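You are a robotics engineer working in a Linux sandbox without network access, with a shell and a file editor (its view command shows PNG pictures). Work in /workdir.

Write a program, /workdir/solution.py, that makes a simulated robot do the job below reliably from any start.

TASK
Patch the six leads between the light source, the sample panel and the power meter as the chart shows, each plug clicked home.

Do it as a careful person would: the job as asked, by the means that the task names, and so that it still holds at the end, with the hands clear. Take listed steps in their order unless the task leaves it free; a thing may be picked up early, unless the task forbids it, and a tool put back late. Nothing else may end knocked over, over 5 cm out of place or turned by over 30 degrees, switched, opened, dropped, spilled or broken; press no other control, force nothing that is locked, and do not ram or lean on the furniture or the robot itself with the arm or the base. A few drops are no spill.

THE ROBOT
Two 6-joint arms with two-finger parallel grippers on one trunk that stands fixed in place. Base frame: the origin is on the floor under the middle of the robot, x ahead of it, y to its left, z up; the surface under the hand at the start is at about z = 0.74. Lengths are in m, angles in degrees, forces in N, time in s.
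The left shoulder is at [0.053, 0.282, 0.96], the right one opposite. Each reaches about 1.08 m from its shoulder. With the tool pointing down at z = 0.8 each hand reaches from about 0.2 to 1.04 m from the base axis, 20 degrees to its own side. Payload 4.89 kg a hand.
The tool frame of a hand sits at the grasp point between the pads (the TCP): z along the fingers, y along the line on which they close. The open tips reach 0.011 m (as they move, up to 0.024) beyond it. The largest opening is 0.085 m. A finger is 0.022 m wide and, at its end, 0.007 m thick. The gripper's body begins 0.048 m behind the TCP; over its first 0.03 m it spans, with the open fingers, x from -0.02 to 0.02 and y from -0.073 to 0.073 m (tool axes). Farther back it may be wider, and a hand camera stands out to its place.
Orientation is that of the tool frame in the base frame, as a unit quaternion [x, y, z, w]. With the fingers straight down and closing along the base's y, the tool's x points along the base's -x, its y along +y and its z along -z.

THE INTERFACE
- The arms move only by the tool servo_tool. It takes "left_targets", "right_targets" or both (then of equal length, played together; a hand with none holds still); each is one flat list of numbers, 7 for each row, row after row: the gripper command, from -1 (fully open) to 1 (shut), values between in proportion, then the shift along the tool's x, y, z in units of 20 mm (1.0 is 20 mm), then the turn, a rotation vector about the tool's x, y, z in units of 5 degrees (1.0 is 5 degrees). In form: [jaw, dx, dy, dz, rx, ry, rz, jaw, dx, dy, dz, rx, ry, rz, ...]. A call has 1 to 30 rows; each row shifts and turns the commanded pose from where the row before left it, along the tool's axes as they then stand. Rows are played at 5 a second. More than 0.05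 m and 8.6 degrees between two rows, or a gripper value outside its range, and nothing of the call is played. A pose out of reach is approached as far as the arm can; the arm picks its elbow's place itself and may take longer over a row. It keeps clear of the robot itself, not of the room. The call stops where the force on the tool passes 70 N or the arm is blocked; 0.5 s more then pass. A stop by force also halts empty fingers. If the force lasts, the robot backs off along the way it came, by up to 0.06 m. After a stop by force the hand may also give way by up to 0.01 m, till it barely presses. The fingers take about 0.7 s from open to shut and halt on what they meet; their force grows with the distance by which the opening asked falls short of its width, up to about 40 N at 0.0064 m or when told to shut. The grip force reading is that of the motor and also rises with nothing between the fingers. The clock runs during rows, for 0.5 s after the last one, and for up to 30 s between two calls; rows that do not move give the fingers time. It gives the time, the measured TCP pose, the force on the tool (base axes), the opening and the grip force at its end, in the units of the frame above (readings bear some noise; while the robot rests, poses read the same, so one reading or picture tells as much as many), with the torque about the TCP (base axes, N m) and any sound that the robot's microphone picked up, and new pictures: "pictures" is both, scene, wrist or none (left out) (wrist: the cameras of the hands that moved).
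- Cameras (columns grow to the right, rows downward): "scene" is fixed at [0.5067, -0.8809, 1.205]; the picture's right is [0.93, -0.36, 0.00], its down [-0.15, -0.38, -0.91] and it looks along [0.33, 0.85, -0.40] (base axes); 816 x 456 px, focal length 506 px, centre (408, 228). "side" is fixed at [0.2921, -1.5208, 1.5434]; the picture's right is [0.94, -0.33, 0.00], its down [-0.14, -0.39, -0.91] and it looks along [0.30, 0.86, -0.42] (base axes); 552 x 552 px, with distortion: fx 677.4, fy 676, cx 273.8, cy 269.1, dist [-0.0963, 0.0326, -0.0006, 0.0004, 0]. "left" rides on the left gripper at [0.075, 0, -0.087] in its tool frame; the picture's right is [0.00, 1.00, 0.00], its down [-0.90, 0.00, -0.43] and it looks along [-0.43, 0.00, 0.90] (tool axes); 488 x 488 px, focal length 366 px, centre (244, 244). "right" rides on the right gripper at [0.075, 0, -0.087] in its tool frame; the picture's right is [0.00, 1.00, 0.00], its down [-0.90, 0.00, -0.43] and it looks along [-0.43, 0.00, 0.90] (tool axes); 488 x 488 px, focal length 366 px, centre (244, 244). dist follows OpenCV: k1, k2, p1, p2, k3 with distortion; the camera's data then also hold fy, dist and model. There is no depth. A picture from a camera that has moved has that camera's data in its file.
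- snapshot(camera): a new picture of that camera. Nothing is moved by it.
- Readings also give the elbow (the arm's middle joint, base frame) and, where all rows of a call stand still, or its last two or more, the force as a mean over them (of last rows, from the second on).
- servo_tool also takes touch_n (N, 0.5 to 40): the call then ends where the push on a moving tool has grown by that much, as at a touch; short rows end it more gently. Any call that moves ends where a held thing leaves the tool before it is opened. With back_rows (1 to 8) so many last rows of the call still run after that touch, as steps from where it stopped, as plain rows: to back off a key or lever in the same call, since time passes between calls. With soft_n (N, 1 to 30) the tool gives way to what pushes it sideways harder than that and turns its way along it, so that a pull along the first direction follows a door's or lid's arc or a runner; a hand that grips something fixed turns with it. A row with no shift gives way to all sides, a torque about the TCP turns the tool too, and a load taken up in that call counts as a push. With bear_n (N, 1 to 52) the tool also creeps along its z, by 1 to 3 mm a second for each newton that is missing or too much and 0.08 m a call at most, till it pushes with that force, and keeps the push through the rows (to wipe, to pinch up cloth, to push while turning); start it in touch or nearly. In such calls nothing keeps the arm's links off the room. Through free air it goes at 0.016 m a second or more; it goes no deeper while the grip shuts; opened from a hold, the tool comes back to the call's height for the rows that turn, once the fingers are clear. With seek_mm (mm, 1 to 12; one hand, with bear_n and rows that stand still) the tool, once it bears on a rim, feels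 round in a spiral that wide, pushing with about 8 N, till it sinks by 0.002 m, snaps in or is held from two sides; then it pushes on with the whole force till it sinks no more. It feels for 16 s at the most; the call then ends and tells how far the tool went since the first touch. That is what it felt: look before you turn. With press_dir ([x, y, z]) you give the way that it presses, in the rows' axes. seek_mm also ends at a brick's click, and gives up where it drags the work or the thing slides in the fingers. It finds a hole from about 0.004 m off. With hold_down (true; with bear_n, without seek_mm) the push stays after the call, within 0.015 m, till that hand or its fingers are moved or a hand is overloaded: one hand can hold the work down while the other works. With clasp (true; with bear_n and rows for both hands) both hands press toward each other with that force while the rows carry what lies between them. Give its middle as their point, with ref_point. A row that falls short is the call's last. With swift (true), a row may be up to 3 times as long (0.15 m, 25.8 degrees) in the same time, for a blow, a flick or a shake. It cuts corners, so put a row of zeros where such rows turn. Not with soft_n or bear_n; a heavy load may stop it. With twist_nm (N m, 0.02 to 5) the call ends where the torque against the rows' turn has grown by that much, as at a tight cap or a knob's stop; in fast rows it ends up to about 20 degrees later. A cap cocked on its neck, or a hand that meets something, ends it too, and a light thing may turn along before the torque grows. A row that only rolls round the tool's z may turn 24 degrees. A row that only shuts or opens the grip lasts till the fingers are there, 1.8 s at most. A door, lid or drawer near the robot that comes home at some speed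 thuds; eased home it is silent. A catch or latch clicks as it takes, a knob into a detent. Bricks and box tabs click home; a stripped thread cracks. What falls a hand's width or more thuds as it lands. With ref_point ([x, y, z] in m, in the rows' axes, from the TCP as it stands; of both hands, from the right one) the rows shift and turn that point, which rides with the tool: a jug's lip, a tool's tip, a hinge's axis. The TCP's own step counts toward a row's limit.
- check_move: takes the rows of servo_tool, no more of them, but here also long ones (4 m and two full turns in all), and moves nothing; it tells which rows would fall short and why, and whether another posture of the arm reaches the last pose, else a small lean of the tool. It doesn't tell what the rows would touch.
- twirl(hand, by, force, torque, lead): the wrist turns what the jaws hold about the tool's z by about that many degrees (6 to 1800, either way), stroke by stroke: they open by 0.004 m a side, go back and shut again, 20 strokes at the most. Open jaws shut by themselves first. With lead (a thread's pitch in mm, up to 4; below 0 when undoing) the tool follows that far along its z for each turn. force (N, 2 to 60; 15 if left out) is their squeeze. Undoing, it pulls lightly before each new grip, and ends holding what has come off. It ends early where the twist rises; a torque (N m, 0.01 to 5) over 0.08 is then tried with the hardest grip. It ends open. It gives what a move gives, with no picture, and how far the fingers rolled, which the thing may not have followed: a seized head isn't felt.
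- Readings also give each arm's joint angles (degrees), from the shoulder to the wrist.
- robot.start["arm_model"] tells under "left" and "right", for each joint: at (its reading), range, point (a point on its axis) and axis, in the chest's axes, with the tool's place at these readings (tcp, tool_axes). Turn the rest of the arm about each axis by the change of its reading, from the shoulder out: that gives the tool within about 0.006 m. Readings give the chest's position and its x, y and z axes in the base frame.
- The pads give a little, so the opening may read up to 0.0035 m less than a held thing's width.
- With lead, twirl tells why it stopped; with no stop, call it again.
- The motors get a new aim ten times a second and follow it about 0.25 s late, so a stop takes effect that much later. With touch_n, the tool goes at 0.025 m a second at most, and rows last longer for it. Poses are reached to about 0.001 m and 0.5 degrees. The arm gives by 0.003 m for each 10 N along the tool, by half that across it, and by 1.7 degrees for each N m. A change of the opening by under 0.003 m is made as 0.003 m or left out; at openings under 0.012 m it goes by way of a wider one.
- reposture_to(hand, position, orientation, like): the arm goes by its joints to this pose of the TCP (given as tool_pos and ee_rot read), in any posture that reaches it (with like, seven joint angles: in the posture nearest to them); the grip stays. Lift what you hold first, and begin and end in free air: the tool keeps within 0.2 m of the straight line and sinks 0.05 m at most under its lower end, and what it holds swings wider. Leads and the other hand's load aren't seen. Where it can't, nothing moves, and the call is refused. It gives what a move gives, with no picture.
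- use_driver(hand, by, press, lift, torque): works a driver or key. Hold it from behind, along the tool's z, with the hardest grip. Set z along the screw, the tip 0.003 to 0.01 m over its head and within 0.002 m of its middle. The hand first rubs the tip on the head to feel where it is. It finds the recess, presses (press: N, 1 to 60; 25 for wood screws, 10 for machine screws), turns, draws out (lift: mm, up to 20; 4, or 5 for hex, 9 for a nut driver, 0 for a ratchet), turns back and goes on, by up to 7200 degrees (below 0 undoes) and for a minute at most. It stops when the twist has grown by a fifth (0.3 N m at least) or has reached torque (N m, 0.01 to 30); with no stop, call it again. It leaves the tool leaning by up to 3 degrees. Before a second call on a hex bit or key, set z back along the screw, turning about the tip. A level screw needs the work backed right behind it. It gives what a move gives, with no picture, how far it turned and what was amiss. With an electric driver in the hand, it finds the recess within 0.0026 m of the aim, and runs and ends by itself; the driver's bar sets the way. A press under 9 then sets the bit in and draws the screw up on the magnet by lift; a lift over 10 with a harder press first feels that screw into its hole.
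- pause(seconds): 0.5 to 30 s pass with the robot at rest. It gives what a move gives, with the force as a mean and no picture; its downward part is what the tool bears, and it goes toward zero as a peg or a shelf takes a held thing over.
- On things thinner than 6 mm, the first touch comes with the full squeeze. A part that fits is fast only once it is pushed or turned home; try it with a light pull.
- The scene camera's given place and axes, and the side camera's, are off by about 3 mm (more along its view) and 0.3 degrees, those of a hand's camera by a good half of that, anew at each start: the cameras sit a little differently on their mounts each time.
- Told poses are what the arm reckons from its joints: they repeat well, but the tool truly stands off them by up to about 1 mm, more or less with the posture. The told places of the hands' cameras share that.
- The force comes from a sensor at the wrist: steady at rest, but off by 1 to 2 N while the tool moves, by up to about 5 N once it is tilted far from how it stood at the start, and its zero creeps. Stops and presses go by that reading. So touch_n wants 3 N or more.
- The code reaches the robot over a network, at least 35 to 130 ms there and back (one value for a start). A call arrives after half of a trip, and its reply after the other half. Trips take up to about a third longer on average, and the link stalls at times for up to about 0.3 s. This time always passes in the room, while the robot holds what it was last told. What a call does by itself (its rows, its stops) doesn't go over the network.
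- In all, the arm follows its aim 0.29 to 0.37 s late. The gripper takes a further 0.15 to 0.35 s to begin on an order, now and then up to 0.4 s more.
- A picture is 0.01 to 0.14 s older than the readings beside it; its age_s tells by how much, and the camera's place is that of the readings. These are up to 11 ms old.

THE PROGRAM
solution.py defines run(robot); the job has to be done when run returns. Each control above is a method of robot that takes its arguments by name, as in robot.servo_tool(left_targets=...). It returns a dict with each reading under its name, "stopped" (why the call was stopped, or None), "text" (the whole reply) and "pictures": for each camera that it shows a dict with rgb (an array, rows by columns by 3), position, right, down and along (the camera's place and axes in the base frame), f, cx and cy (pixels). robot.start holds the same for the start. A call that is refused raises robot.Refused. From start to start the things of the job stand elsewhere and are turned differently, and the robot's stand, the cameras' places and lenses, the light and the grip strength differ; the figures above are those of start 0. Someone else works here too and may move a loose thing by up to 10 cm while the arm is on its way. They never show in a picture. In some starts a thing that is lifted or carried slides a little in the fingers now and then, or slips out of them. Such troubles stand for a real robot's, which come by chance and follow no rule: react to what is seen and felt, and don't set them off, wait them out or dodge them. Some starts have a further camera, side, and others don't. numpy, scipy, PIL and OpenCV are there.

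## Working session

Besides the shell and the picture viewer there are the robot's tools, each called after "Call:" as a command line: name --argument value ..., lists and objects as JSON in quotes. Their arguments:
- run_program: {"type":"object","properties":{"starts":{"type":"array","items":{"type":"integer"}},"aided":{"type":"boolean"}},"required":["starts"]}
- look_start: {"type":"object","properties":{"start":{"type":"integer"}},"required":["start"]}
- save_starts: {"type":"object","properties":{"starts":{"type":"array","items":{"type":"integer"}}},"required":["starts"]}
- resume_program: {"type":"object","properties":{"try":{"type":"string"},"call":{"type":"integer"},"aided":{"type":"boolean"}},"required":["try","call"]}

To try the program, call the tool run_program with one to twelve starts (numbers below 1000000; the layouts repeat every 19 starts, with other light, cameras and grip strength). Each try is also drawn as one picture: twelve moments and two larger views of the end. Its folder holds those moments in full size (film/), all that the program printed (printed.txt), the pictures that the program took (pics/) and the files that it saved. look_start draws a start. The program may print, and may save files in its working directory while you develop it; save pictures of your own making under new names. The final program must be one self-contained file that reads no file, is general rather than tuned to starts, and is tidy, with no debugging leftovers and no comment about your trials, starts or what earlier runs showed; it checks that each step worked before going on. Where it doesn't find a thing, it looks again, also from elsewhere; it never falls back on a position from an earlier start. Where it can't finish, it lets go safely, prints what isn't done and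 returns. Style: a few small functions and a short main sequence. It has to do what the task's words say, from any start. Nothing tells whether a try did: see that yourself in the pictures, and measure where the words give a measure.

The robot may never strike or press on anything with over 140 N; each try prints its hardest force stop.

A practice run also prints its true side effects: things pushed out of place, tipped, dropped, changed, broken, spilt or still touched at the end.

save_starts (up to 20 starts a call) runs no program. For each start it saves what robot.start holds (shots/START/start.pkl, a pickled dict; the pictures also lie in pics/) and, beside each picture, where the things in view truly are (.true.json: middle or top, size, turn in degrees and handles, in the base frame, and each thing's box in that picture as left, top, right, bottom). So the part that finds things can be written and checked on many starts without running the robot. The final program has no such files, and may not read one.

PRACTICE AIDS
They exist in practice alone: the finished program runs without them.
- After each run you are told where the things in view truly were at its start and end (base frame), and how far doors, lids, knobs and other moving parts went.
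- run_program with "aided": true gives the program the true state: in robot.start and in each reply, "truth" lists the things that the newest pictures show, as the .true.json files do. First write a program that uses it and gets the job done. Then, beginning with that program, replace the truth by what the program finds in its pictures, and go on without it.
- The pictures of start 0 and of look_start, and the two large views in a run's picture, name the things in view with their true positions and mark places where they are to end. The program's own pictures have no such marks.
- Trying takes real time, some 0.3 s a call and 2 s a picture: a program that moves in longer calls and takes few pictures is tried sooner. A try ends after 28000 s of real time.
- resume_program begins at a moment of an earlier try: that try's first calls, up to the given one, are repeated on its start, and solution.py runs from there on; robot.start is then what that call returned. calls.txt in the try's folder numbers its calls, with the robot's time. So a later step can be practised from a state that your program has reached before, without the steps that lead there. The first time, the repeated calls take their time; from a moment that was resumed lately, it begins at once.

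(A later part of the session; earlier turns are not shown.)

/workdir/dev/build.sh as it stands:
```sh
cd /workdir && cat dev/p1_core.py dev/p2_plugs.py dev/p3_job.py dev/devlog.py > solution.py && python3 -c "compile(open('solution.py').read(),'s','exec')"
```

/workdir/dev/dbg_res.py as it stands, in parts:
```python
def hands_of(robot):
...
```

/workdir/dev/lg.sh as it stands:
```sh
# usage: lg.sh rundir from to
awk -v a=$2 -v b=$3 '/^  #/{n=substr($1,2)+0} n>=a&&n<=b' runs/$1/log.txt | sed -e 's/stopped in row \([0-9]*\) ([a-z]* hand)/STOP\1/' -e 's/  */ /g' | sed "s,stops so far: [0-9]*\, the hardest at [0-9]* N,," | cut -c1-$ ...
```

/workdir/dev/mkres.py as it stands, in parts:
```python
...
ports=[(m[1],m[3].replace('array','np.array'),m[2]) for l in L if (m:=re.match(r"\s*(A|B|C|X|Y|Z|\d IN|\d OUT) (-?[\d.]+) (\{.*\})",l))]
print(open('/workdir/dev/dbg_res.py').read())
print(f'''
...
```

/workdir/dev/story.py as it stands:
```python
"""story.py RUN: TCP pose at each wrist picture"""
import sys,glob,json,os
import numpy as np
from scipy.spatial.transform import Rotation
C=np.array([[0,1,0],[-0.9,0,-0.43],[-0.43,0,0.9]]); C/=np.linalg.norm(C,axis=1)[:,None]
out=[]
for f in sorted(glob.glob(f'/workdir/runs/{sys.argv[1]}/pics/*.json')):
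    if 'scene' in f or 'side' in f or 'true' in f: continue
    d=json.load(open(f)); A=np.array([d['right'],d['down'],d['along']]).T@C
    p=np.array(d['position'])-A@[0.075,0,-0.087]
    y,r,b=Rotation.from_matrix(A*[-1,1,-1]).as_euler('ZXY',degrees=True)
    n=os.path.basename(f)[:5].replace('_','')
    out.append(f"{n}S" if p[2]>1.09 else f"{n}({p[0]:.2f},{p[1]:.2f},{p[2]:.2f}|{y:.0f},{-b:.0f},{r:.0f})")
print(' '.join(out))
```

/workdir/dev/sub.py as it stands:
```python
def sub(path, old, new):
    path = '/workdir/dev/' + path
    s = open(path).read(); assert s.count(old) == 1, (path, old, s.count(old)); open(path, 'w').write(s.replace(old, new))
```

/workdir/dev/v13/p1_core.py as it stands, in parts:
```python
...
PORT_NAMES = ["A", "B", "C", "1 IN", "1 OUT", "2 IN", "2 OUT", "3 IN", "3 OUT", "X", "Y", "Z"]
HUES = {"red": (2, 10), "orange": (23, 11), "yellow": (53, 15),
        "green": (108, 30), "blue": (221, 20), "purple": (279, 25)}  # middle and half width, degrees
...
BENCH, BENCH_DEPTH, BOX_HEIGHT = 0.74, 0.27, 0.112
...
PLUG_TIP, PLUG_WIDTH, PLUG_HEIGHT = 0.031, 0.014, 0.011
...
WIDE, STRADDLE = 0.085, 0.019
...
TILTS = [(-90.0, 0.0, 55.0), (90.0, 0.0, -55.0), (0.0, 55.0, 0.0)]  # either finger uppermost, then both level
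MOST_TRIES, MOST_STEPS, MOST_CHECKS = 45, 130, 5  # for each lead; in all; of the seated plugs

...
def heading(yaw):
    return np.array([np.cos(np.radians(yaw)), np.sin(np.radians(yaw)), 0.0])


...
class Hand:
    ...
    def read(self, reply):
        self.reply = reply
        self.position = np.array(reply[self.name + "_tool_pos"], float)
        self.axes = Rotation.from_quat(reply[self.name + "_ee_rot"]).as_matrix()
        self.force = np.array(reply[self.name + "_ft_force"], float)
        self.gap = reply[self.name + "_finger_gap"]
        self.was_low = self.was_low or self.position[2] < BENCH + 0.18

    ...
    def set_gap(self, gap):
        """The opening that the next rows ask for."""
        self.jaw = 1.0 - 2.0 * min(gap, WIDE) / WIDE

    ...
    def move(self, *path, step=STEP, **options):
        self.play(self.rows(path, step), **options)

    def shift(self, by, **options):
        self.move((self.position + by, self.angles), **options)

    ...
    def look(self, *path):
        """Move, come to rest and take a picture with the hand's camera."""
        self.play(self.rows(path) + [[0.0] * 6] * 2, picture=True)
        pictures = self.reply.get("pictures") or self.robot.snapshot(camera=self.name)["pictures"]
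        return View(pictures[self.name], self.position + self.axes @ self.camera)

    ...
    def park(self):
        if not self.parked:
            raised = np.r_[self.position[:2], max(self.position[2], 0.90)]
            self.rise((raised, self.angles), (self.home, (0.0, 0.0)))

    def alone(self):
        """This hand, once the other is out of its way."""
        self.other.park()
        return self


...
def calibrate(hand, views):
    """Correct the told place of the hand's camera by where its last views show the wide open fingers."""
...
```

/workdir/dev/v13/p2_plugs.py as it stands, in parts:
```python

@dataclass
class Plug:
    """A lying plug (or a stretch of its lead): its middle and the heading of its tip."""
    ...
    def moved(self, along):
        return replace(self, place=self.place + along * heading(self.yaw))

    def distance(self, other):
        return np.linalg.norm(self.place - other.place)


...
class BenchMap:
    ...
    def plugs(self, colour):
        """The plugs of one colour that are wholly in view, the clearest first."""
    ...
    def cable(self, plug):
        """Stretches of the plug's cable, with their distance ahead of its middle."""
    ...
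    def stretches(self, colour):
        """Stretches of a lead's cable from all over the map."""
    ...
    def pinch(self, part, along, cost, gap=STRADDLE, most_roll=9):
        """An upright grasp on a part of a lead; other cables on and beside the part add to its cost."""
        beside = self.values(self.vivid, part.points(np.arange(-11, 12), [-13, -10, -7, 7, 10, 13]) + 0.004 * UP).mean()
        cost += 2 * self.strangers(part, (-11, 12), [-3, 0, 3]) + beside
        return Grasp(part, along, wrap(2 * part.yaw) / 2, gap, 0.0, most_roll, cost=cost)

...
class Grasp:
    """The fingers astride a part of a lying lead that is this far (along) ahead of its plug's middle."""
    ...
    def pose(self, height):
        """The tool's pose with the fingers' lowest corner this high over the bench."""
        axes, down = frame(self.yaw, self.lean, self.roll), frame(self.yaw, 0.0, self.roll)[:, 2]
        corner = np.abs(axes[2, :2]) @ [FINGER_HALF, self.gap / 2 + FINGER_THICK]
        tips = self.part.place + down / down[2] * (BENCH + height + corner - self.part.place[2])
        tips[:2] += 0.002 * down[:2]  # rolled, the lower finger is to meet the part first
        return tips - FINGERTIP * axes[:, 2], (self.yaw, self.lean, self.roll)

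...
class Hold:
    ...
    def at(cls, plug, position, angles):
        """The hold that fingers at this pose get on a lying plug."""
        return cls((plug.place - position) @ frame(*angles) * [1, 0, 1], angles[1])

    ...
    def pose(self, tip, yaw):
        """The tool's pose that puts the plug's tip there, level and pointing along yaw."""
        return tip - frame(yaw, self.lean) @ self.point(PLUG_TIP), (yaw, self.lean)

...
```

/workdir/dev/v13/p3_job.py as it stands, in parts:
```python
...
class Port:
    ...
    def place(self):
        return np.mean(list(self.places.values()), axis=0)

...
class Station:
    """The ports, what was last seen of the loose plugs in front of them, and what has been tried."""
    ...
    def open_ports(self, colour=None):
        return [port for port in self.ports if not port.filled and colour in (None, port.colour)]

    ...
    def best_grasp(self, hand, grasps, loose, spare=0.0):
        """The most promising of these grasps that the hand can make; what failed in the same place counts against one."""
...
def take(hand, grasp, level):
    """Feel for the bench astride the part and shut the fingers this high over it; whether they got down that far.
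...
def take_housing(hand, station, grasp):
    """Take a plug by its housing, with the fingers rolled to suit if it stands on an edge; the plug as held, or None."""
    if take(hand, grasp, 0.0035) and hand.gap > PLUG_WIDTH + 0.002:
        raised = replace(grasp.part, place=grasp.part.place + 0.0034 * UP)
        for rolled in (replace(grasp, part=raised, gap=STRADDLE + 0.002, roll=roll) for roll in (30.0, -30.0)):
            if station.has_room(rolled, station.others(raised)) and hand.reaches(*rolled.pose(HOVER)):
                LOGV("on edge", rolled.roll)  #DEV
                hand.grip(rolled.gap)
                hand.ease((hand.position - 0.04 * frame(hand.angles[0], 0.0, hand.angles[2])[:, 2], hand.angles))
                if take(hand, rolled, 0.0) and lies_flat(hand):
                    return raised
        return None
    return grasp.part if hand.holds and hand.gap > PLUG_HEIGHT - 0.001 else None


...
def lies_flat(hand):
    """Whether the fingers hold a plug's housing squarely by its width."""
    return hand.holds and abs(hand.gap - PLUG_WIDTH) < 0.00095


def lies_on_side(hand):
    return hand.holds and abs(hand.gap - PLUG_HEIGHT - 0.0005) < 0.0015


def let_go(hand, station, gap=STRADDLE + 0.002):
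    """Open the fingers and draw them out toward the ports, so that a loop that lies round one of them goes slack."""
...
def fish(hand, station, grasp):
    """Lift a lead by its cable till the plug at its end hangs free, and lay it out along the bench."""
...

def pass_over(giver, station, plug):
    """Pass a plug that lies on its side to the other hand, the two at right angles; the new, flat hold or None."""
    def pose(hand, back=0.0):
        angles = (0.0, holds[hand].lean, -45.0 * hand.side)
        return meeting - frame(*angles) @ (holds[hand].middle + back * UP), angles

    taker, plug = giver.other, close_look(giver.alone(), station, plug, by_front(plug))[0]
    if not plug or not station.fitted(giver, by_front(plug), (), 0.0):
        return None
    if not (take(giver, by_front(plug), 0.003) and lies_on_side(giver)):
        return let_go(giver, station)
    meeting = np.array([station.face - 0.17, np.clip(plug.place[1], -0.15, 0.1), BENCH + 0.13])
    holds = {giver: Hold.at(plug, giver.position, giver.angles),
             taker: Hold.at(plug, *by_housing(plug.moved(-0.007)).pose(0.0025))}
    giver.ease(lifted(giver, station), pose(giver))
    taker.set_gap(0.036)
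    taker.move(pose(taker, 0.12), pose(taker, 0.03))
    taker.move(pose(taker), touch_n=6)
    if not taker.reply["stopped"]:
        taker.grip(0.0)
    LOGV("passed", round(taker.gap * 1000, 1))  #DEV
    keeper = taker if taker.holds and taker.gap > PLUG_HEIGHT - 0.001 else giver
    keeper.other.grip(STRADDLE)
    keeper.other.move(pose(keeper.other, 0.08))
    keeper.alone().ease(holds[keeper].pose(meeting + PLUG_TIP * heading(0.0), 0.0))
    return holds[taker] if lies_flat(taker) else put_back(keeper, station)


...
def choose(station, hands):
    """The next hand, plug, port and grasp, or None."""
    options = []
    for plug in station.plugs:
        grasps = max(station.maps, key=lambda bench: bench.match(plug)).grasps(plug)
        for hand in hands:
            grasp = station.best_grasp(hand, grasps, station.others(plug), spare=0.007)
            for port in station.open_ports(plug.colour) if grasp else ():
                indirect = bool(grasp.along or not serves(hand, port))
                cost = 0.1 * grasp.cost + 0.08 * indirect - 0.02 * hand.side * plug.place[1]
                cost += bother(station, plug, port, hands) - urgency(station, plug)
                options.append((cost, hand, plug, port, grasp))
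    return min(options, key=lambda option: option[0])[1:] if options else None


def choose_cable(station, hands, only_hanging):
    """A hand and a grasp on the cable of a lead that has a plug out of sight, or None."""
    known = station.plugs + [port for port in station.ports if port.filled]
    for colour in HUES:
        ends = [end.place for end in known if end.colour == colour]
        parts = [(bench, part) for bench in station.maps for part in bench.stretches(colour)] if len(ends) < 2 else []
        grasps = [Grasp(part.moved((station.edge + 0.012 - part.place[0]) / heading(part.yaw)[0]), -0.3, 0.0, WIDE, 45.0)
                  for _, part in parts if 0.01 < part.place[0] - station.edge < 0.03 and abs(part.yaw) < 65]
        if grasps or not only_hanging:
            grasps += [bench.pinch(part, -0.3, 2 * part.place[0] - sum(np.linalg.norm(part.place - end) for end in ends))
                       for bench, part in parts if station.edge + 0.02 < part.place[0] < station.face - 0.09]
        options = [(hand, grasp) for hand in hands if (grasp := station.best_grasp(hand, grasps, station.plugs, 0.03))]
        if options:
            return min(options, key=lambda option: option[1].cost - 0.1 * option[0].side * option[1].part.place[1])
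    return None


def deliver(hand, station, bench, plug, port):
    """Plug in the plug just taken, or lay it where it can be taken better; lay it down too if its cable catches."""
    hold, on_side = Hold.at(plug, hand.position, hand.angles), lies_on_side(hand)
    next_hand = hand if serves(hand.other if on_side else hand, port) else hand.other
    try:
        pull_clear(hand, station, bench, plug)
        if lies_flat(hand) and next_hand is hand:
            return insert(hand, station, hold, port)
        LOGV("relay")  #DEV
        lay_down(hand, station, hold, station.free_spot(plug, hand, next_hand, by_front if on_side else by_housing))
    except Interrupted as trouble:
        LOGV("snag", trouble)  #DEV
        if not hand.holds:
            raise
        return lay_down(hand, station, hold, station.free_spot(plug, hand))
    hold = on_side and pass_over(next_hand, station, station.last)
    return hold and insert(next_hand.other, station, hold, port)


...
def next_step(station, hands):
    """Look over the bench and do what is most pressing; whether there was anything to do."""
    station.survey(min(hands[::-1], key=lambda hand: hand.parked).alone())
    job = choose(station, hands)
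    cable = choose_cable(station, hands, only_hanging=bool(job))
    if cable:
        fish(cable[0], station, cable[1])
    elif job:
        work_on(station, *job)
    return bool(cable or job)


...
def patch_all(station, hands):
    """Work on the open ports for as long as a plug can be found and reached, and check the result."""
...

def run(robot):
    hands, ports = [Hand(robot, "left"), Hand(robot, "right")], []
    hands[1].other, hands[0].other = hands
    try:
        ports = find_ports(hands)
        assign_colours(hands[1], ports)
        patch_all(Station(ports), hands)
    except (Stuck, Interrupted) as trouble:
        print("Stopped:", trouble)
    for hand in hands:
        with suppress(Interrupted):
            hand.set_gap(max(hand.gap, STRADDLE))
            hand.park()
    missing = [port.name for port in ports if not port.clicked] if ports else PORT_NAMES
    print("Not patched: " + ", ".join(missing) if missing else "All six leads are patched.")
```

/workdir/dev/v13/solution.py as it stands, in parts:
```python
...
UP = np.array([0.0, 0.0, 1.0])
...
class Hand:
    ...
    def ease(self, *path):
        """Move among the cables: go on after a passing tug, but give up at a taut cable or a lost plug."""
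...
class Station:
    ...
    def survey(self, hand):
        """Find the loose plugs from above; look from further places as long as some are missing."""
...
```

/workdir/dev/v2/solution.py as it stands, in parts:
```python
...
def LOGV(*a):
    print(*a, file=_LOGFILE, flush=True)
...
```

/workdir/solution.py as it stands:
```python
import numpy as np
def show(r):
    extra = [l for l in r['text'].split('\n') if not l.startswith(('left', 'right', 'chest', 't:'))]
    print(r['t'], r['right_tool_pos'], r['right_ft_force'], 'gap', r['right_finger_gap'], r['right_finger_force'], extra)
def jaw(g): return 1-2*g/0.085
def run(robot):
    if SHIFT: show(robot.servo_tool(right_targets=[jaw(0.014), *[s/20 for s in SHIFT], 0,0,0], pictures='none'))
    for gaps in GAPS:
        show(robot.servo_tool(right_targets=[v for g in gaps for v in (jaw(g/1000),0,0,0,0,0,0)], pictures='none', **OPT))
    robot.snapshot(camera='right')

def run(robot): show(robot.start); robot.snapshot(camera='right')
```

Call:
resume_program --try "054_start383" --call 133

```text
start 383: the program ran to its end; ended at 408 s after 1 calls; force stops 0; side effects: wl purple a is still touched; wl yellow lead is still touched; picture: runs/056_start383/film.png
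truly, at the start (base frame, m): yellow test lead middle [0.565, 0.093, 0.662]; yellow test plug middle [0.627, -0.044, 0.745], turned -159.0 degrees; yellow test plug middle [0.627, 0.031, 0.746], turned -137.0 degrees; orange test lead middle [0.763, -0.52, 0.742]; orange test plug middle [0.794, -0.325, 0.745], turned -13.0 degrees; orange test plug middle [0.81, -0.396, 0.745], turned -13.0 degrees; purple test lead middle [0.769, 0.085, 0.742]; purple test plug middle [0.772, -0.112, 0.745], turned -165.0 degrees; purple test plug middle [0.786, -0.041, 0.745], turned -165.0 degrees; green test lead middle [0.699, -0.424, 0.742]; green test plug middle [0.712, -0.225, 0.745], turned -19.0 degrees; green test plug middle [0.721, -0.297, 0.745], turned -19.0 degrees; red test lead middle [0.724, 0.116, 0.742]; red test plug middle [0.703, -0.082, 0.745], turned 178.0 degrees; red test plug middle [0.737, -0.019, 0.745], turned 178.0 degrees; blue test lead middle [0.607, -0.465, 0.741]
truly, at the end (base frame, m): yellow test lead middle [0.695, 0.042, 0.752]; yellow test plug middle [0.835, -0.127, 0.785], turned -93.0 degrees; yellow test plug middle [0.836, 0.156, 0.786], turned -90.0 degrees; orange test lead middle [0.75, -0.125, 0.751]; orange test plug middle [0.764, -0.285, 0.745], turned -61.0 degrees; orange test plug middle [0.835, 0.112, 0.786], turned -90.0 degrees; purple test lead middle [0.8, 0.105, 0.752]; purple test plug middle [0.773, -0.093, 0.753], turned -163.0 degrees; purple test plug middle [0.836, 0.068, 0.786], turned -90.0 degrees; green test lead middle [0.699, -0.424, 0.742]; green test plug middle [0.712, -0.225, 0.745], turned -19.0 degrees; green test plug middle [0.721, -0.297, 0.745], turned -19.0 degrees; red test lead middle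 [0.724, 0.116, 0.742]; red test plug middle [0.703, -0.082, 0.745], turned 178.0 degrees; red test plug middle [0.737, -0.019, 0.745], turned 178.0 degrees; blue test lead middle [0.607, -0.465, 0.741]
407.9 [0.7703, -0.0884, 0.778] [4.6, -3.0, 3.1] gap 0.0152 31.6 ["stopped in row 1 (right hand): the force on the tool changed by as much as was asked; the commanded pose now lies on the row's line, as far along as the tool got"]
```

Call:
resume_program --try "054_start383" --call 137

```text
start 383: the program ran to its end; ended at 413 s after 1 calls; force stops 0; side effects: wl purple a is still touched; wl yellow lead is still touched; picture: runs/057_start383/film.png
truly, at the start (base frame, m): yellow test lead middle [0.565, 0.093, 0.662]; yellow test plug middle [0.627, -0.044, 0.745], turned -159.0 degrees; yellow test plug middle [0.627, 0.031, 0.746], turned -137.0 degrees; orange test lead middle [0.763, -0.52, 0.742]; orange test plug middle [0.794, -0.325, 0.745], turned -13.0 degrees; orange test plug middle [0.81, -0.396, 0.745], turned -13.0 degrees; purple test lead middle [0.769, 0.085, 0.742]; purple test plug middle [0.772, -0.112, 0.745], turned -165.0 degrees; purple test plug middle [0.786, -0.041, 0.745], turned -165.0 degrees; green test lead middle [0.699, -0.424, 0.742]; green test plug middle [0.712, -0.225, 0.745], turned -19.0 degrees; green test plug middle [0.721, -0.297, 0.745], turned -19.0 degrees; red test lead middle [0.724, 0.116, 0.742]; red test plug middle [0.703, -0.082, 0.745], turned 178.0 degrees; red test plug middle [0.737, -0.019, 0.745], turned 178.0 degrees; blue test lead middle [0.607, -0.465, 0.741]
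truly, at the end (base frame, m): yellow test lead middle [0.695, 0.043, 0.752]; yellow test plug middle [0.835, -0.127, 0.785], turned -93.0 degrees; yellow test plug middle [0.836, 0.156, 0.786], turned -90.0 degrees; orange test lead middle [0.75, -0.126, 0.751]; orange test plug middle [0.764, -0.285, 0.745], turned -61.0 degrees; orange test plug middle [0.835, 0.112, 0.786], turned -90.0 degrees; purple test lead middle [0.8, 0.106, 0.751]; purple test plug middle [0.772, -0.092, 0.754], turned -163.0 degrees; purple test plug middle [0.836, 0.068, 0.786], turned -90.0 degrees; green test lead middle [0.699, -0.424, 0.742]; green test plug middle [0.712, -0.225, 0.745], turned -19.0 degrees; green test plug middle [0.721, -0.297, 0.745], turned -19.0 degrees; red test lead middle [0.724, 0.116, 0.742]; red test plug middle [0.703, -0.082, 0.745], turned 178.0 degrees; red test plug middle [0.737, -0.019, 0.745], turned 178.0 degrees; blue test lead middle [0.607, -0.465, 0.741]
413.3 [0.7695, -0.0876, 0.7785] [4.9, -2.9, 3.8] gap 0.0152 31.6 ["stopped in row 1 (right hand): the force on the tool changed by as much as was asked; the commanded pose now lies on the row's line, as far along as the tool got"]
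```

```bash
cd /workdir; python3 - <<'EOF'
import glob,collections
c=collections.Counter()
for f in sorted(glob.glob('runs/0[23]*/log.txt')):
    L=open(f).read().split('\n'); kind=None
    for i,l in enumerate(L):
        if l.startswith('JOB'): kind=None
        if l.startswith('grasp'): kind=float(l.split()[1])
        if l.startswith('gap') and kind==0:
            g=float(l.split()[1]); c[g]+=1
            if not (13.05<g<14.95 or 10<g<13):
                nxt=[x[:34] for x in L[i+1:i+40] if not x.startswith('  #')]
                k=next((j for j,x in enumerate(nxt) if x.startswith('survey')),len(nxt))
                print(f.split('/')[1],g,nxt[:k])
print(sorted(c.items()))
EOF
```

```text
023_start76 18.0 []
023_start76 18.0 []
023_start76 18.0 []
023_start76 18.0 []
023_start76 18.0 []
023_start76 18.0 []
023_start76 18.0 []
023_start76 18.0 []
033_start152 17.6 []
033_start152 18.0 []
033_start152 18.0 []
033_start152 18.0 []
033_start152 18.0 []
033_start152 18.0 []
033_start152 18.0 []
033_start152 18.0 []
033_start152 18.0 []
033_start152 18.0 []
033_start152 18.0 []
033_start152 18.0 []
033_start152 18.0 []
033_start152 18.0 []
033_start152 18.0 []
033_start152 18.0 []
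033_start152 17.6 []
033_start152 18.0 []
033_start152 18.0 []
034_start152 18.0 ['on edge 30.0', 'touch -0.1', 'gap 14.4', 'hold green [282.7 338.3] [-1.6481 ', 'fed 1.0', 'sought 6.8', 'pushed Y snap 11.5', 'inspect A 0.05', 'inspect B -0.03', 'inspect C 0.1', 'inspect 1 IN -0.26', 'inspect 1 OUT -0.28', 'inspect 2 IN -0.43', 'inspect 2 OUT -0.19']
035_start152 18.0 ['on edge -30.0', 'touch 0.2', 'gap 11.6', 'on edge 30.0', 'touch -0.0', 'gap 14.4', 'hold green [281.3 336.9] [-1.5193 ', 'fed 1.5', 'sought 7.5', 'pushed Y snap 11.2', 'inspect A -0.45', 'inspect B 0.13']
[(10.8, 10), (10.9, 3), (11.6, 1), (14.3, 40), (14.4, 364), (14.5, 101), (14.7, 1), (14.8, 4), (17.6, 2), (18.0, 27)]
```

```bash
cd /workdir; cat dev/t30.py; sed -n 1,40p dev/t14.py
```

```text
import sys,glob,json,os,re,types
import numpy as np
from PIL import Image
sys.path.insert(0,'/workdir')
import solution as S
COL='yellow orange purple orange green yellow red purple blue blue green red'.split()
def load(p):
    d=json.load(open(p[:-4]+'.json')); d['rgb']=np.array(Image.open(p).convert('RGB'))
    return S.View(d,np.array(d['position']))
def plates(view,face,y0):
    """shift the eye so that the plates' top edges and sides fit"""
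    g=view.rgb.mean(2)
    best=None
    for dy in np.arange(-0.005,0.0051,0.00025):
      for dz in np.arange(-0.005,0.0051,0.00025):
        ins=np.array([(face,y0+k*0.044+dy+s*0.0135,0.786+dz+h) for k in(-1,0,1) for s in(-1,1) for h in(-0.006,0.006)]+[(face,y0+k*0.044+dy+s,0.786+dz+0.008) for k in(-1,0,1) for s in(-.01,0,.01)])
        out=np.array([(face,y0+k*0.044+dy+s*0.0165,0.786+dz+h) for k in(-1,0,1) for s in(-1,1) for h in(-0.006,0.006)]+[(face,y0+k*0.044+dy+s,0.786+dz+0.010) for k in(-1,0,1) for s in(-.01,0,.01)])
        v=view.share(g,out)-view.share(g,ins)
        if best is None or v>best[0]: best=(v,dy,dz)
    view.eye=view.eye-[0,best[1],best[2]]
def cases():
  for r in sorted(glob.glob('/workdir/runs/04[23]_*')):
    pics=sorted(glob.glob(r+'/pics/*_left.png')+glob.glob(r+'/pics/*_right.png'))[-4:]
    views=[load(p) for p in pics]
    face=0.855 if views[0].eye[0]<0.70 else 0.905
    ya=round((views[0].eye[1]-0.1615)/0.05)*0.05+0.1615
    ys=[ya,ya-0.1955,ya-0.3275,ya-0.524]
    if max(abs(v.eye[1]-y) for v,y in zip(views,ys))>0.01: print(r,'skip'); continue
    for v,y in zip(views,ys): plates(v,face,y)
    yield os.path.basename(r),[(v,S.Port(S.PORT_NAMES[3*b+k],{'h':np.array([face,y+(1-k)*0.044,0.786])},0.0,COL[3*b+k])) for b,(v,y) in enumerate(zip(views,ys)) for k in range(3)]
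if __name__=='__main__':
    import pickle
    C=list(cases()); pickle.dump(C,open('/tmp/cases.pkl','wb'))
    h=types.SimpleNamespace(name='h'); A=[]
    for name,items in C:
        o=[S.stands_out(v,p,h) for v,p in items]; o=[np.nan if x is None else x*1000 for x in o]; A.append(o)
        print(name,' '.join(f'{x:5.2f}' for x in o))
    A=np.array(A); print('median      ',' '.join(f'{x:5.2f}' for x in np.nanmedian(A,0))); print('std         ',' '.join(f'{x:5.2f}' for x in np.nanstd(A,0)))
# dry run of the planner on recorded surveys
exec(open('/workdir/dev/off.py').read())
def ports_of(run):
    P=[]
    for l in open(f'runs/{run}/log.txt'):
        m=re.match(r"\s*(A|B|C|X|Y|Z|\d IN|\d OUT) (-?[\d.]+) (\{.*\})",l)
        if m: P.append(Port(m[1],eval(m[3].replace('array','np.array')),float(m[2])))
    for p,c in zip(P,'yellow orange purple orange green yellow red purple blue blue green red'.split()): p.colour=c
    return P
if __name__=='__main__':
  hands=[Hand(Rb,'left'),Hand(Rb,'right')]
  for run in sys.argv[1:]:
    S=Station(ports_of(run))
    V=[v for f,h,v,nx in views(run)]; first=[k for k,(f,l,nx) in enumerate(pics(run)) if nx[0].startswith('survey')][0]
    v=V[first]; t=time.time()
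    S.maps=[S.map_around(v,np.array([S.face,S.middle]),np.array([.36,.55]))]
    S.plugs=[p for c in HUES for p in S.loose_plugs(S.maps[0],c)]
    print(run,len(S.plugs),round(time.time()-t,2))
    for p in sorted(S.plugs,key=lambda p:-p.place[0])[:5]:
        G=S.maps[0].grasps(p); print('  ',p.colour,p.place[:2],round(p.yaw),[(g and (round(g.along,3),g.roll,round(g.cost,2))) for g in (S.best_grasp(h,p,G) for h in hands)])
    t=time.time(); j=choose(S,hands); print('  ->',j[0].colour,j[0].place,j[1].name,j[2].name,j[3].along,j[3].roll,round(time.time()-t,2))
```

```bash
cd /workdir/dev; python3 - <<'EOF'
from sub import sub
sub('p3_job.py', '''    return grasp.part if hand.holds and hand.gap > PLUG_HEIGHT - 0.001 else None
''', '''    return grasp.part if lies_flat(hand) or lies_on_side(hand) else None
''')
sub('p3_job.py', '''def pass_over(giver, station, plug):''', '''def rake(hand, station, grasp):
    """Set the shut fingers down between a cable and the boxes, and draw it out from under the seated plugs."""
    LOGV("JOB", grasp.part.colour, "rake", hand.name, 0.0, 0.0)  #DEV
    LOGV(f"rake{grasp.part.place[:2].round(3)}{grasp.part.yaw} {grasp.roll}")  #DEV
    station.tried.append(grasp)
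    hand.alone().move(grasp.pose(0.2))
    take(hand, grasp, 0.0)
    hand.shift(-0.11 * heading(0.0), step=0.006, touch_n=12)
    let_go(hand, station, 0.0)


def pass_over(giver, station, plug):''')
sub('p3_job.py', '''            for port in station.open_ports(plug.colour) if grasp else ():
''', '''            for port in station.open_ports(plug.colour) if grasp and grasp.cost < HOPELESS else ():
''')
old=open('p3_job.py').read()
a=old.index('def choose_cable'); b=old.index('def deliver')
new='''def cable_grasps(station, colour, last_resort):
    """Grasps on the cable of a lead that has a plug out of sight or, as a last resort, one that can't be got at."""
    def cost(part):
        if len(ends) < 2:
            return 2 * part.place[0] - sum(np.linalg.norm(part.place - end.place) for end in ends)
        return 5 * min(part.distance(plug) for plug in loose)

    loose = [plug for plug in station.plugs if plug.colour == colour]
    ends = loose + [port for port in station.ports if port.filled and port.colour == colour]
    wanted = len(ends) < 2 or last_resort and loose
    hanging, lying = [], []
    for bench in station.maps if wanted else ():
        for part in bench.stretches(colour):
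            inside = part.place[0] - station.edge
            if len(ends) < 2 and 0.01 < inside < 0.03 and abs(part.yaw) < 65:
                hanging.append(Grasp(part.moved((0.012 - inside) / heading(part.yaw)[0]), -0.3, 0.0, WIDE, 45.0))
            if 0.02 < inside < BENCH_DEPTH - 0.09:
                lying.append(bench.pinch(part, -0.3, cost(part)))
            elif inside > 0.02 and abs(part.yaw) > 40:
                lying.append(from_behind(part, cost(part)))
    return hanging + lying if hanging or last_resort else []


def choose_cable(station, hands, last_resort):
    """A hand and a grasp with which to bring out a plug by its cable, or None."""
    for colour in HUES:
        grasps = cable_grasps(station, colour, last_resort)
        options = [(hand, grasp) for hand in hands if (grasp := station.best_grasp(hand, grasps, station.plugs, 0.03))]
        if options:
            return min(options, key=lambda option: option[1].cost - 0.1 * option[0].side * option[1].part.place[1])
    return None


'''
open('p3_job.py','w').write(old[:a]+new+old[b:])
sub('p3_job.py', '''    cable = choose_cable(station, hands, only_hanging=bool(job))
    if cable:
        fish(cable[0], station, cable[1])
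''', '''    cable = choose_cable(station, hands, last_resort=not job)
    if cable:
        hand, grasp = cable
        (fish if grasp.gap else rake)(hand, station, grasp)
''')
sub('p2_plugs.py', '''@dataclass
class Hold:''', '''def from_behind(part, cost):
    """The shut fingers between a stretch of cable and the boxes."""
    return Grasp(replace(part, place=part.place + 0.014 * heading(0.0)), -0.3, 90.0, 0.0, 0.0, most_roll=36, cost=cost)


@dataclass
class Hold:''')
sub('p1_core.py', '''MOST_TRIES, MOST_STEPS''', '''HOPELESS = 5.0  # the cost of a grasp that has failed so often that the plug is better moved by its cable
MOST_TRIES, MOST_STEPS''')
EOF
cat > mkres2.py <<'EOF'
"""mkres2.py face yB open,ports : a tail that resumes patch_all with ports placed by hand"""
import sys
face,ya=float(sys.argv[1]),float(sys.argv[2])
ys=[y+k*0.044 for y in (ya,ya-0.1955,ya-0.3275,ya-0.524) for k in (1,0,-1)]
print(open('/workdir/dev/dbg_res.py').read())
print(f'''
def run(robot):
    hands = hands_of(robot)
    for hand in hands:
        hand.was_low = False
        hand.alone().set_gap(WIDE)
        calibrate(hand, [hand.look((np.array([0.72, hand.side * aside - 0.08, 0.95]), (0.0, 35.0))) for aside in (0.34, 0.19)])
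    ports = [Port(n, dict(left=np.array([{face}, y, 0.786]))) for n, y in zip(PORT_NAMES, {ys})]
    for p, c in zip(ports, 'yellow orange purple orange green yellow red purple blue blue green red'.split()):
        p.colour = c
        p.filled = p.clicked = p.name.replace(" ", "") not in {sys.argv[3].split(",")}
    station = Station(ports)
    if "PREP" in globals(): PREP(station, hands)
    patch_all(station, hands)
    for hand in hands:
        hand.park()
    print([p.name for p in ports if not p.clicked])
''')
EOF
cd ..; sh dev/build.sh; python3 dev/mkres2.py 0.855 0.1115 3IN >> solution.py
```

```text
(no output)
```

Call:
resume_program --try "054_start383" --call 302

```text
start 383: the program ran to its end; ended at 1599 s after 212 calls; force stops 0; side effects: none; picture: runs/058_start383/film.png
truly, at the start (base frame, m): yellow test lead middle [0.565, 0.093, 0.662]; yellow test plug middle [0.627, -0.044, 0.745], turned -159.0 degrees; yellow test plug middle [0.627, 0.031, 0.746], turned -137.0 degrees; orange test lead middle [0.763, -0.52, 0.742]; orange test plug middle [0.794, -0.325, 0.745], turned -13.0 degrees; orange test plug middle [0.81, -0.396, 0.745], turned -13.0 degrees; purple test lead middle [0.769, 0.085, 0.742]; purple test plug middle [0.772, -0.112, 0.745], turned -165.0 degrees; purple test plug middle [0.786, -0.041, 0.745], turned -165.0 degrees; green test lead middle [0.699, -0.424, 0.742]; green test plug middle [0.712, -0.225, 0.745], turned -19.0 degrees; green test plug middle [0.721, -0.297, 0.745], turned -19.0 degrees; red test lead middle [0.724, 0.116, 0.742]; red test plug middle [0.703, -0.082, 0.745], turned 178.0 degrees; red test plug middle [0.737, -0.019, 0.745], turned 178.0 degrees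; blue test lead middle [0.607, -0.465, 0.741]
truly, at the end (base frame, m): yellow test lead middle [0.696, 0.035, 0.752]; yellow test plug middle [0.835, -0.129, 0.786], turned -88.0 degrees; yellow test plug middle [0.836, 0.156, 0.786], turned -90.0 degrees; orange test lead middle [0.77, -0.07, 0.769]; orange test plug middle [0.835, -0.04, 0.786], turned -89.0 degrees; orange test plug middle [0.835, 0.111, 0.786], turned -88.0 degrees; purple test lead middle [0.741, -0.011, 0.756]; purple test plug middle [0.835, -0.216, 0.786], turned -90.0 degrees; purple test plug middle [0.836, 0.067, 0.786], turned -89.0 degrees; green test lead middle [0.7, -0.267, 0.755]; green test plug middle [0.836, -0.084, 0.786], turned -90.0 degrees; green test plug middle [0.835, -0.412, 0.786], turned -90.0 degrees; red test lead middle [0.693, -0.294, 0.755]; red test plug middle [0.835, -0.456, 0.786], turned -90.0 degrees; red test plug middle [0.835, -0.172, 0.786], turned -90.0 degrees; blue test lead middle [0.696, -0.38, 0.753]
Freeing the right hand: the cable is taut or the plug is lost
[]
```

```bash
cd /workdir; grep -v '^  #' runs/058_start383/log.txt | cut -c1-150 | grep -v inspect | head -120; sh dev/lg.sh 058_start383 8 32 170
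```

```text
fingers [303.3 303.4] 114.5 370.4 [ 75.4257   0.4167 -84.9645]
fingers [296.7 297.6] 117.8 370.7 [ 74.6284  -0.0401 -86.9113]
survey p(0.822,-0.123,-73,0.5)
JOB purple rake right 0.0 0.0
rake[ 0.823 -0.008]80 -30.0
touch -0.8
gap 0.0
survey p(0.775,-0.089,-44,0.6)
JOB purple 3 IN right -0.024 -0.0
close (0.7758,-0.0890,-44.7,0.75,True)
grasp -0.024 -0.0
slide (0.765,-0.030,-45)
touch 1.1
gap 8.5
survey p(0.764,-0.030,-42,0.7)
JOB purple 3 IN right 0.0 -0.0
close (0.7648,-0.0300,-42.9,0.86,False)
grasp 0.0 -0.0
touch 1.0
gap 14.5
snag stopped in row 1 (right hand): the force on the tool changed by as much as was asked; the commanded pose now lies on the row's line, as far along
interrupted the cable is taut or the plug is lost
survey p(0.740,0.003,-47,0.8)
JOB purple 3 IN right 0.0 -0.0
close (0.7417,0.0011,-46.5,0.86,False)
grasp 0.0 -0.0
touch 1.0
gap 18.0
on edge 30.0
touch -0.3
gap 14.7
hold purple [282.2 338.9] [-1.37   -0.6502  0.8943] [0.0962 0.2185] foreign 0.000 blunt 0.00
fed 0.7
sought 7.1
pushed 3 IN snap 11.5
survey r(0.690,-0.083,-73,0.8) r(0.685,-0.020,-89,0.6) g(0.711,-0.225,71,0.8) g(0.718,-0.296,69,0.7)
JOB red 2 OUT right 0.0 -0.0
close (0.6870,-0.0193,-89.8,0.69,False)
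grasp 0.0 -0.0
touch 3.6
gap 14.5
draw on
hold red [288.6 344.3] [1.6579 0.77   0.27  ] [-0.1916 -0.1809] foreign 0.000 blunt 0.00
fed 5.9
pushed 2 OUT snap 11.6
survey r(0.687,-0.085,-62,0.8) g(0.711,-0.225,70,0.8) g(0.719,-0.295,68,0.7)
JOB red Z right 0.0 -0.0
close (0.6876,-0.0840,-61.9,0.85,False)
grasp 0.0 -0.0
touch 1.1
gap 14.5
hold red [288.4 344.8] [0.582  0.2679 0.1586] [-0.0698 -0.0587] foreign 0.000 blunt 0.00
fed 5.7
pushed Z snap 11.7
survey g(0.711,-0.225,70,0.8) g(0.719,-0.296,68,0.7)
JOB green Y right 0.0 0.0
close (0.7194,-0.2963,68.4,0.70,True)
grasp 0.031 0.0
slide (0.742,-0.257,68)
touch 1.2
gap 11.5
survey g(0.711,-0.225,71,0.8) g(0.740,-0.257,69,0.8)
JOB green Y right 0.0 0.0
close (0.7412,-0.2578,69.3,0.84,False)
grasp 0.0 0.0
touch 1.0
gap 14.5
hold green [290.1 345.7] [0.4064 0.1904 0.1437] [-0.0511 -0.0394] foreign 0.000 blunt 0.00
fed 4.9
pushed Y snap 11.8
survey g(0.710,-0.223,62,0.8)
JOB green 1 OUT right 0.0 0.0
close (0.7108,-0.2234,61.6,0.86,False)
grasp 0.0 0.0
touch 0.8
gap 14.5
hold green [287.9 343.8] [0.5677 0.2483 0.4817] [-0.0847 -0.036 ] foreign 0.000 blunt 0.00
fed 4.8
pushed 1 OUT snap 11.7
 #8 t=935.0 r n=2 p=[ 0.6643 -0.1501 1.1098] a=[ 0.2 -0. -0.2] f=[-0.5 0.2 0.6] g=85.3 PIC 
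survey p(0.822,-0.123,-73,0.5)
JOB purple rake right 0.0 0.0
rake[ 0.823 -0.008]80 -30.0
 #9 t=939.1 r n=15 p=[ 0.6984 -0.0081 0.9639] a=[ 89.7 0.2 -30.1] f=[ 0.6 1.6 -0.4] g=85.3 
 #10 t=940.9 r n=5 p=[ 0.7726 -0.0083 0.8336] a=[ 90.1 0.4 -29.9] f=[-0.4 2.4 -0.7] g=0.0 
 #11 t=945.0 r n=2 p=[ 0.8145 -0.0087 0.7632] a=[ 90. -0.1 -29.9] f=[-0.9 1.5 3.1] g=0.0 {'touch_n': 4} 
touch -0.8
 #12 t=946.0 r n=1 p=[ 0.815 -0.0085 0.7632] a=[ 90.2 -0.3 -29.9] f=[-2.6 -0.2 4.9] g=0.0 
 #13 t=947.0 r n=1 p=[ 0.815 -0.0085 0.7632] a=[ 90.2 -0.3 -29.9] f=[-2.5 -0.2 4.9] g=0.0 
gap 0.0
 #14 t=952.1 r n=19 p=[ 0.7065 -0.008 0.763 ] a=[ 90. -0.1 -30.1] f=[3.5 1.4 2.9] g=0.0 {'touch_n': 12} 
 #15 t=953.1 r n=1 p=[ 0.7064 -0.008 0.763 ] a=[ 90. -0.2 -30. ] f=[3.2 1.5 2.6] g=0.0 
 #16 t=955.9 r n=2 p=[ 0.6798 -0.0078 0.8041] a=[ 90.1 -0.2 -29.8] f=[ 0.4 2.9 -1.7] g=0.0 {'touch_n': 9.0} 
 #17 t=961.8 r n=4 p=[ 0.7515 -0.0081 0.9101] a=[ 90.1 -0.2 -29.8] f=[ 0.1 2.2 -1.8] g=0.0 {'touch_n': 9.0} 
 #18 t=963.0 r n=2 p=[ 0.7515 -0.008 0.91 ] a=[ 90.1 -0.2 -29.8] f=[ 0.2 2. -1.6] g=0.0 PIC 
 #19 t=974.2 r n=15 p=[ 0.6627 -0.1493 1.11 ] a=[-0.2 0.3 -0.3] f=[ 0.2 1.2 -0.4] g=85.3 {'touch_n': 9.0} 
 #20 t=975.4 r n=2 p=[ 0.6627 -0.1492 1.1099] a=[-0.2 0.3 -0.3] f=[-0.1 1. -0.4] g=85.3 PIC 
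 #21 t=977.0 r n=3 p=[ 0.6651 -0.15 1.1109] a=[ -0.2 0.3 -21.5] f=[-0.6 2. -0.1] g=85.3 
 #22 t=978.2 r n=2 p=[ 0.6652 -0.1501 1.1107] a=[ -0.2 0.3 -21.5] f=[-0.5 2. 0.1] g=85.3 PIC 
 #23 t=980.3 r n=6 p=[ 0.6648 -0.1501 1.1092] a=[-0.1 -0. 21.6] f=[0.4 1. 0.1] g=85.3 
 #24 t=981.5 r n=2 p=[ 0.6648 -0.15 1.109 ] a=[-0.1 -0. 21.6] f=[ 0.5 0.9 -0.1] g=85.3 PIC 
 #25 t=983.0 r n=3 p=[ 0.5756 -0.2509 1.1109] a=[ 0.3 -0.2 0.3] f=[-0.2 0.7 -0.3] g=85.3 
 #26 t=984.2 r n=2 p=[ 0.5756 -0.2511 1.1106] a=[ 0.3 -0.3 0.2] f=[ 0. 1. -0.1] g=85.3 PIC 
survey p(0.775,-0.089,-44,0.6)
JOB purple 3 IN right -0.024 -0.0
 #27 t=987.7 r n=12 p=[ 0.7763 -0.0899 0.8334] a=[-44.3 -0. 0.1] f=[-0.6 1.4 0.3] g=19.2 PIC 
close (0.7758,-0.0890,-44.7,0.75,True)
grasp -0.024 -0.0
slide (0.765,-0.030,-45)
 #28 t=989.2 r n=3 p=[ 0.7586 -0.0722 0.7837] a=[-44.8 -0. 0. ] f=[-0.2 1.4 0.5] g=14.0 
 #29 t=991.0 r n=1 p=[ 0.7591 -0.0725 0.7648] a=[-44.8 -0. 0. ] f=[-0.1 0.9 1. ] g=14.0 {'touch_n': 4} STOP1: TOUCH 
touch 1.1
 #30 t=992.0 r n=1 p=[ 0.7589 -0.0723 0.767 ] a=[-44.8 -0. 0.1] f=[ 0.3 1.2 -0.3] g=14.0 
 #31 t=993.4 r n=1 p=[ 0.7589 -0.0722 0.7671] a=[-44.8 -0. 0.1] f=[ 0.2 1. -0.4] g=8.5 
gap 8.5
 #32 t=996.8 r n=11 p=[ 0.7484 -0.0125 0.769 ] a=[-44.8 -0. 0.1] f=[ 0. 0.7 -0.6] g=8.5 {'touch_n': 12} 
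```

```bash
cd /workdir; ls runs/058_start383/pics | grep png | head -14 | tr '\n' ' '; sed -n 298,304p runs/054_start383/calls.txt; head -12 runs/058_start383/log.txt | cut -c1-150; python3 - <<'EOF'
import cv2,numpy as np,glob
F=sorted(glob.glob('runs/058_start383/pics/*_right.png'))
T=[]
for f in [F[3],F[4],F[5]]:
    im=cv2.imread(f)[::-1,::-1].copy(); cv2.putText(im,f[-13:],(2,14),0,.6,(255,255,0),2); T.append(im)
cv2.imwrite('dev/a.png',np.hstack(T))
EOF
```

```text
354_right.png 355_left.png 356_right.png 358_left.png 359_left.png 361_right.png 362_right.png 364_right.png 375_right.png 377_right.png 379_right.png 381_right.png 383_right.png 385_right.png 298 905.4 s servo_tool
299 908.9 s servo_tool
300 910.0 s servo_tool
301 920.4 s servo_tool
302 921.6 s servo_tool
303 924.8 s servo_tool
304 927.8 s servo_tool
  #1 t=920.8 r n=10 p=[ 0.5797 -0.5795  1.0295] a=[ 0.2 -0.1  0.1] f=[0.4 0.7 0.2] g=85.3    
  #2 t=923.1 l n=7 p=[0.7195 0.2597 0.95  ] a=[ 0.1 35.1 -0.3] f=[ 1.8  2.2 -1.7] g=85.3  PIC  
  #3 t=925.1 l n=6 p=[0.7204 0.1108 0.95  ] a=[ 0.1 34.8  0.1] f=[ 1.8  2.9 -1.8] g=85.3  PIC  
fingers [303.3 303.4] 114.5 370.4 [ 75.4257   0.4167 -84.9645]
  #4 t=927.7 l n=9 p=[0.5814 0.4194 1.0295] a=[-0.3  0.3  0. ] f=[ 1.  -0.2  0.2] g=85.3    
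  #5 t=929.9 r n=7 p=[ 0.7212 -0.4208  0.9504] a=[-0.3 35.2 -0. ] f=[ 0.5  1.8 -1.2] g=85.3  PIC  
  #6 t=931.9 r n=6 p=[ 0.7198 -0.2696  0.9497] a=[-0.1 35.1  0. ] f=[ 1.   2.  -1.8] g=85.3  PIC  
fingers [296.7 297.6] 117.8 370.7 [ 74.6284  -0.0401 -86.9113]
  #7 t=933.8 r n=5 p=[ 0.6644 -0.1505  1.11  ] a=[ 0.2  0.2 -0.3] f=[ 0.  -0.1 -0.1] g=85.3    
  #8 t=935.0 r n=2 p=[ 0.6643 -0.1501  1.1098] a=[ 0.2 -0.  -0.2] f=[-0.5  0.2  0.6] g=85.3  PIC  
survey p(0.822,-0.123,-73,0.5)
JOB purple rake right 0.0 0.0
```

View /workdir/dev/a.png

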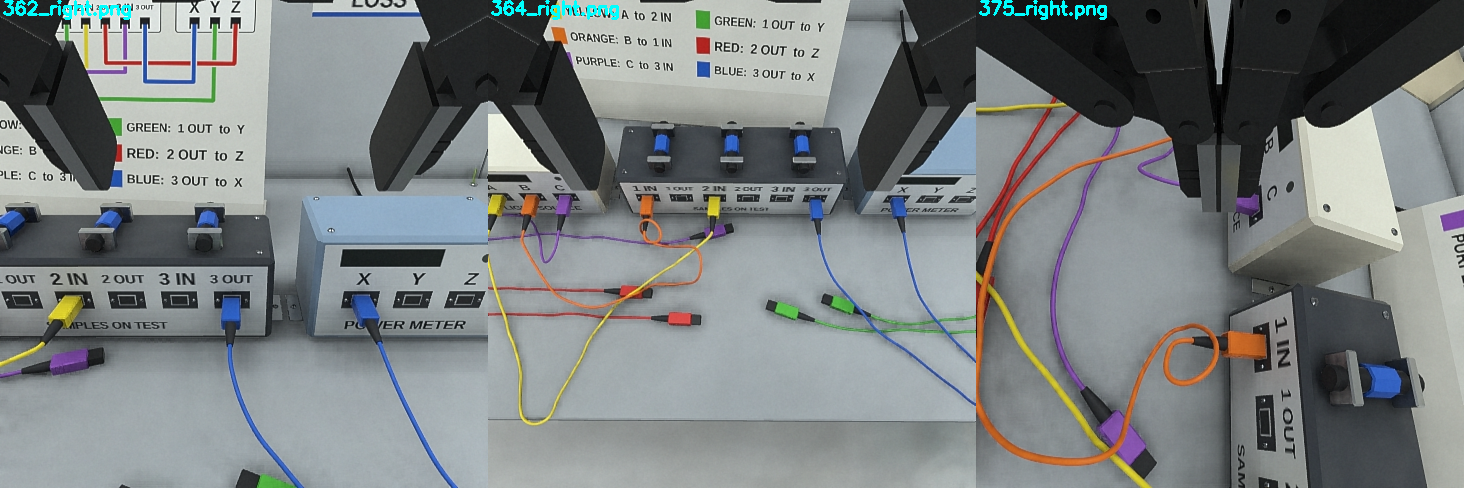

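```bash
cd /workdir; for r in 386 387; do python3 dev/story.py 054_start$r | tr ' ' '\n' | tail -14 | tr '\n' ' '; echo; awk '{printf "%s:%.1f ", $1,$2-p; p=$2} END{print ""}' runs/054_start$r/calls.txt | tr ' ' '\n' | tail -50 | tr '\n' ' '; echo; done
```

```text
334r(0.84,-0.46,0.91|-0,10,0) 336rS 337r(0.70,-0.23,0.84|85,10,0) 346r(0.84,-0.14,0.83|-0,10,-0) 353r(0.84,-0.14,0.91|-1,10,-0) 356l(0.83,0.06,0.90|-0,24,0) 365l(0.82,0.02,0.91|0,10,0) 368r(0.83,-0.14,0.91|0,25,-0) 369r(0.83,-0.27,0.91|-0,25,0) 370r(0.83,-0.47,0.91|-0,25,0) 374l(0.83,0.06,0.90|-0,24,0) 377r(0.84,-0.14,0.91|-0,25,0) 378r(0.83,-0.27,0.91|-0,25,0) 379r(0.83,-0.46,0.91|-0,25,-0) 
284:0.8 285:1.7 286:2.7 287:3.2 288:1.1 289:14.8 290:1.1 291:4.2 292:1.4 293:1.8 294:0.8 295:1.3 296:3.9 297:6.6 298:1.9 299:1.1 300:3.9 301:1.7 302:0.8 303:1.7 304:2.7 305:3.3 306:1.0 307:0.9 308:21.9 309:3.1 310:1.6 311:1.5 312:1.3 313:3.6 314:1.3 315:2.6 316:3.3 317:1.1 318:0.9 319:20.0 320:3.5 321:1.8 322:2.2 323:1.0 324:13.0 325:3.0 326:1.1 327:18.8 328:3.5 329:1.8 330:2.3 331:1.0 332:13.0  
319lS 321r(0.70,0.11,0.84|-74,10,-0) 329r(0.79,-0.31,0.83|1,10,0) 337r(0.79,-0.31,0.91|0,10,-0) 340l(0.78,0.26,0.90|-0,25,0) 349l(0.77,0.31,0.91|0,10,0) 350l(0.78,0.07,0.91|0,25,-0) 351l(0.78,-0.06,0.91|-0,25,0) 359l(0.77,-0.02,0.91|0,10,0) 362r(0.78,-0.26,0.91|-0,25,0) 366l(0.78,0.26,0.90|0,24,0) 367l(0.79,0.07,0.91|0,25,0) 368l(0.78,-0.06,0.91|-0,25,0) 371r(0.78,-0.26,0.90|-0,25,-0) 
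274:1.5 275:1.8 276:0.9 277:1.5 278:4.0 279:17.7 280:1.9 281:1.2 282:4.0 283:1.7 284:1.1 285:1.7 286:2.8 287:3.3 288:1.2 289:1.0 290:15.3 291:2.4 292:2.3 293:1.5 294:1.6 295:3.6 296:1.3 297:2.7 298:3.5 299:1.1 300:2.4 301:1.9 302:2.3 303:1.6 304:1.3 305:3.7 306:1.3 307:2.8 308:3.4 309:1.1 310:1.1 311:20.7 312:3.8 313:1.2 314:17.5 315:2.4 316:2.3 317:1.9 318:1.1 319:22.3 320:3.0 321:1.1 322:16.7  
```

```bash
cd /workdir; cat > dev/prep_bury.py <<'EOF'
def PREP(station, hands):
    hand = hands[1]
    station.survey(hand.alone())
    plug = station.plugs[0]
    parts = [plug] + [p for a, p in station.maps[0].cable(plug)][3::3]
    for part in parts:
        start = Grasp(replace(part, place=part.place - 0.025 * heading(0.0)), -0.3, 90.0, 0.0, 0.0, roll=-33.0)
        hand.move(start.pose(0.2)); take(hand, start, 0.0)
        hand.shift(0.001 * UP)
        hand.shift((station.face - 0.085 - hand.position[0]) * heading(0.0), step=0.03, touch_n=12)
        hand.ease((hand.position + [-0.06, 0, 0.08], hand.angles), (hand.position + [-0.06, 0, 0.2], hand.angles))
EOF
sh dev/build.sh; cat dev/prep_bury.py >> solution.py; python3 dev/mkres2.py 0.905 0.0615 1OUT >> solution.py; sed -i 's/station.face - 0.085 - hand/station.face - 0.068 - hand/' solution.py
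```

```text
(no output)
```

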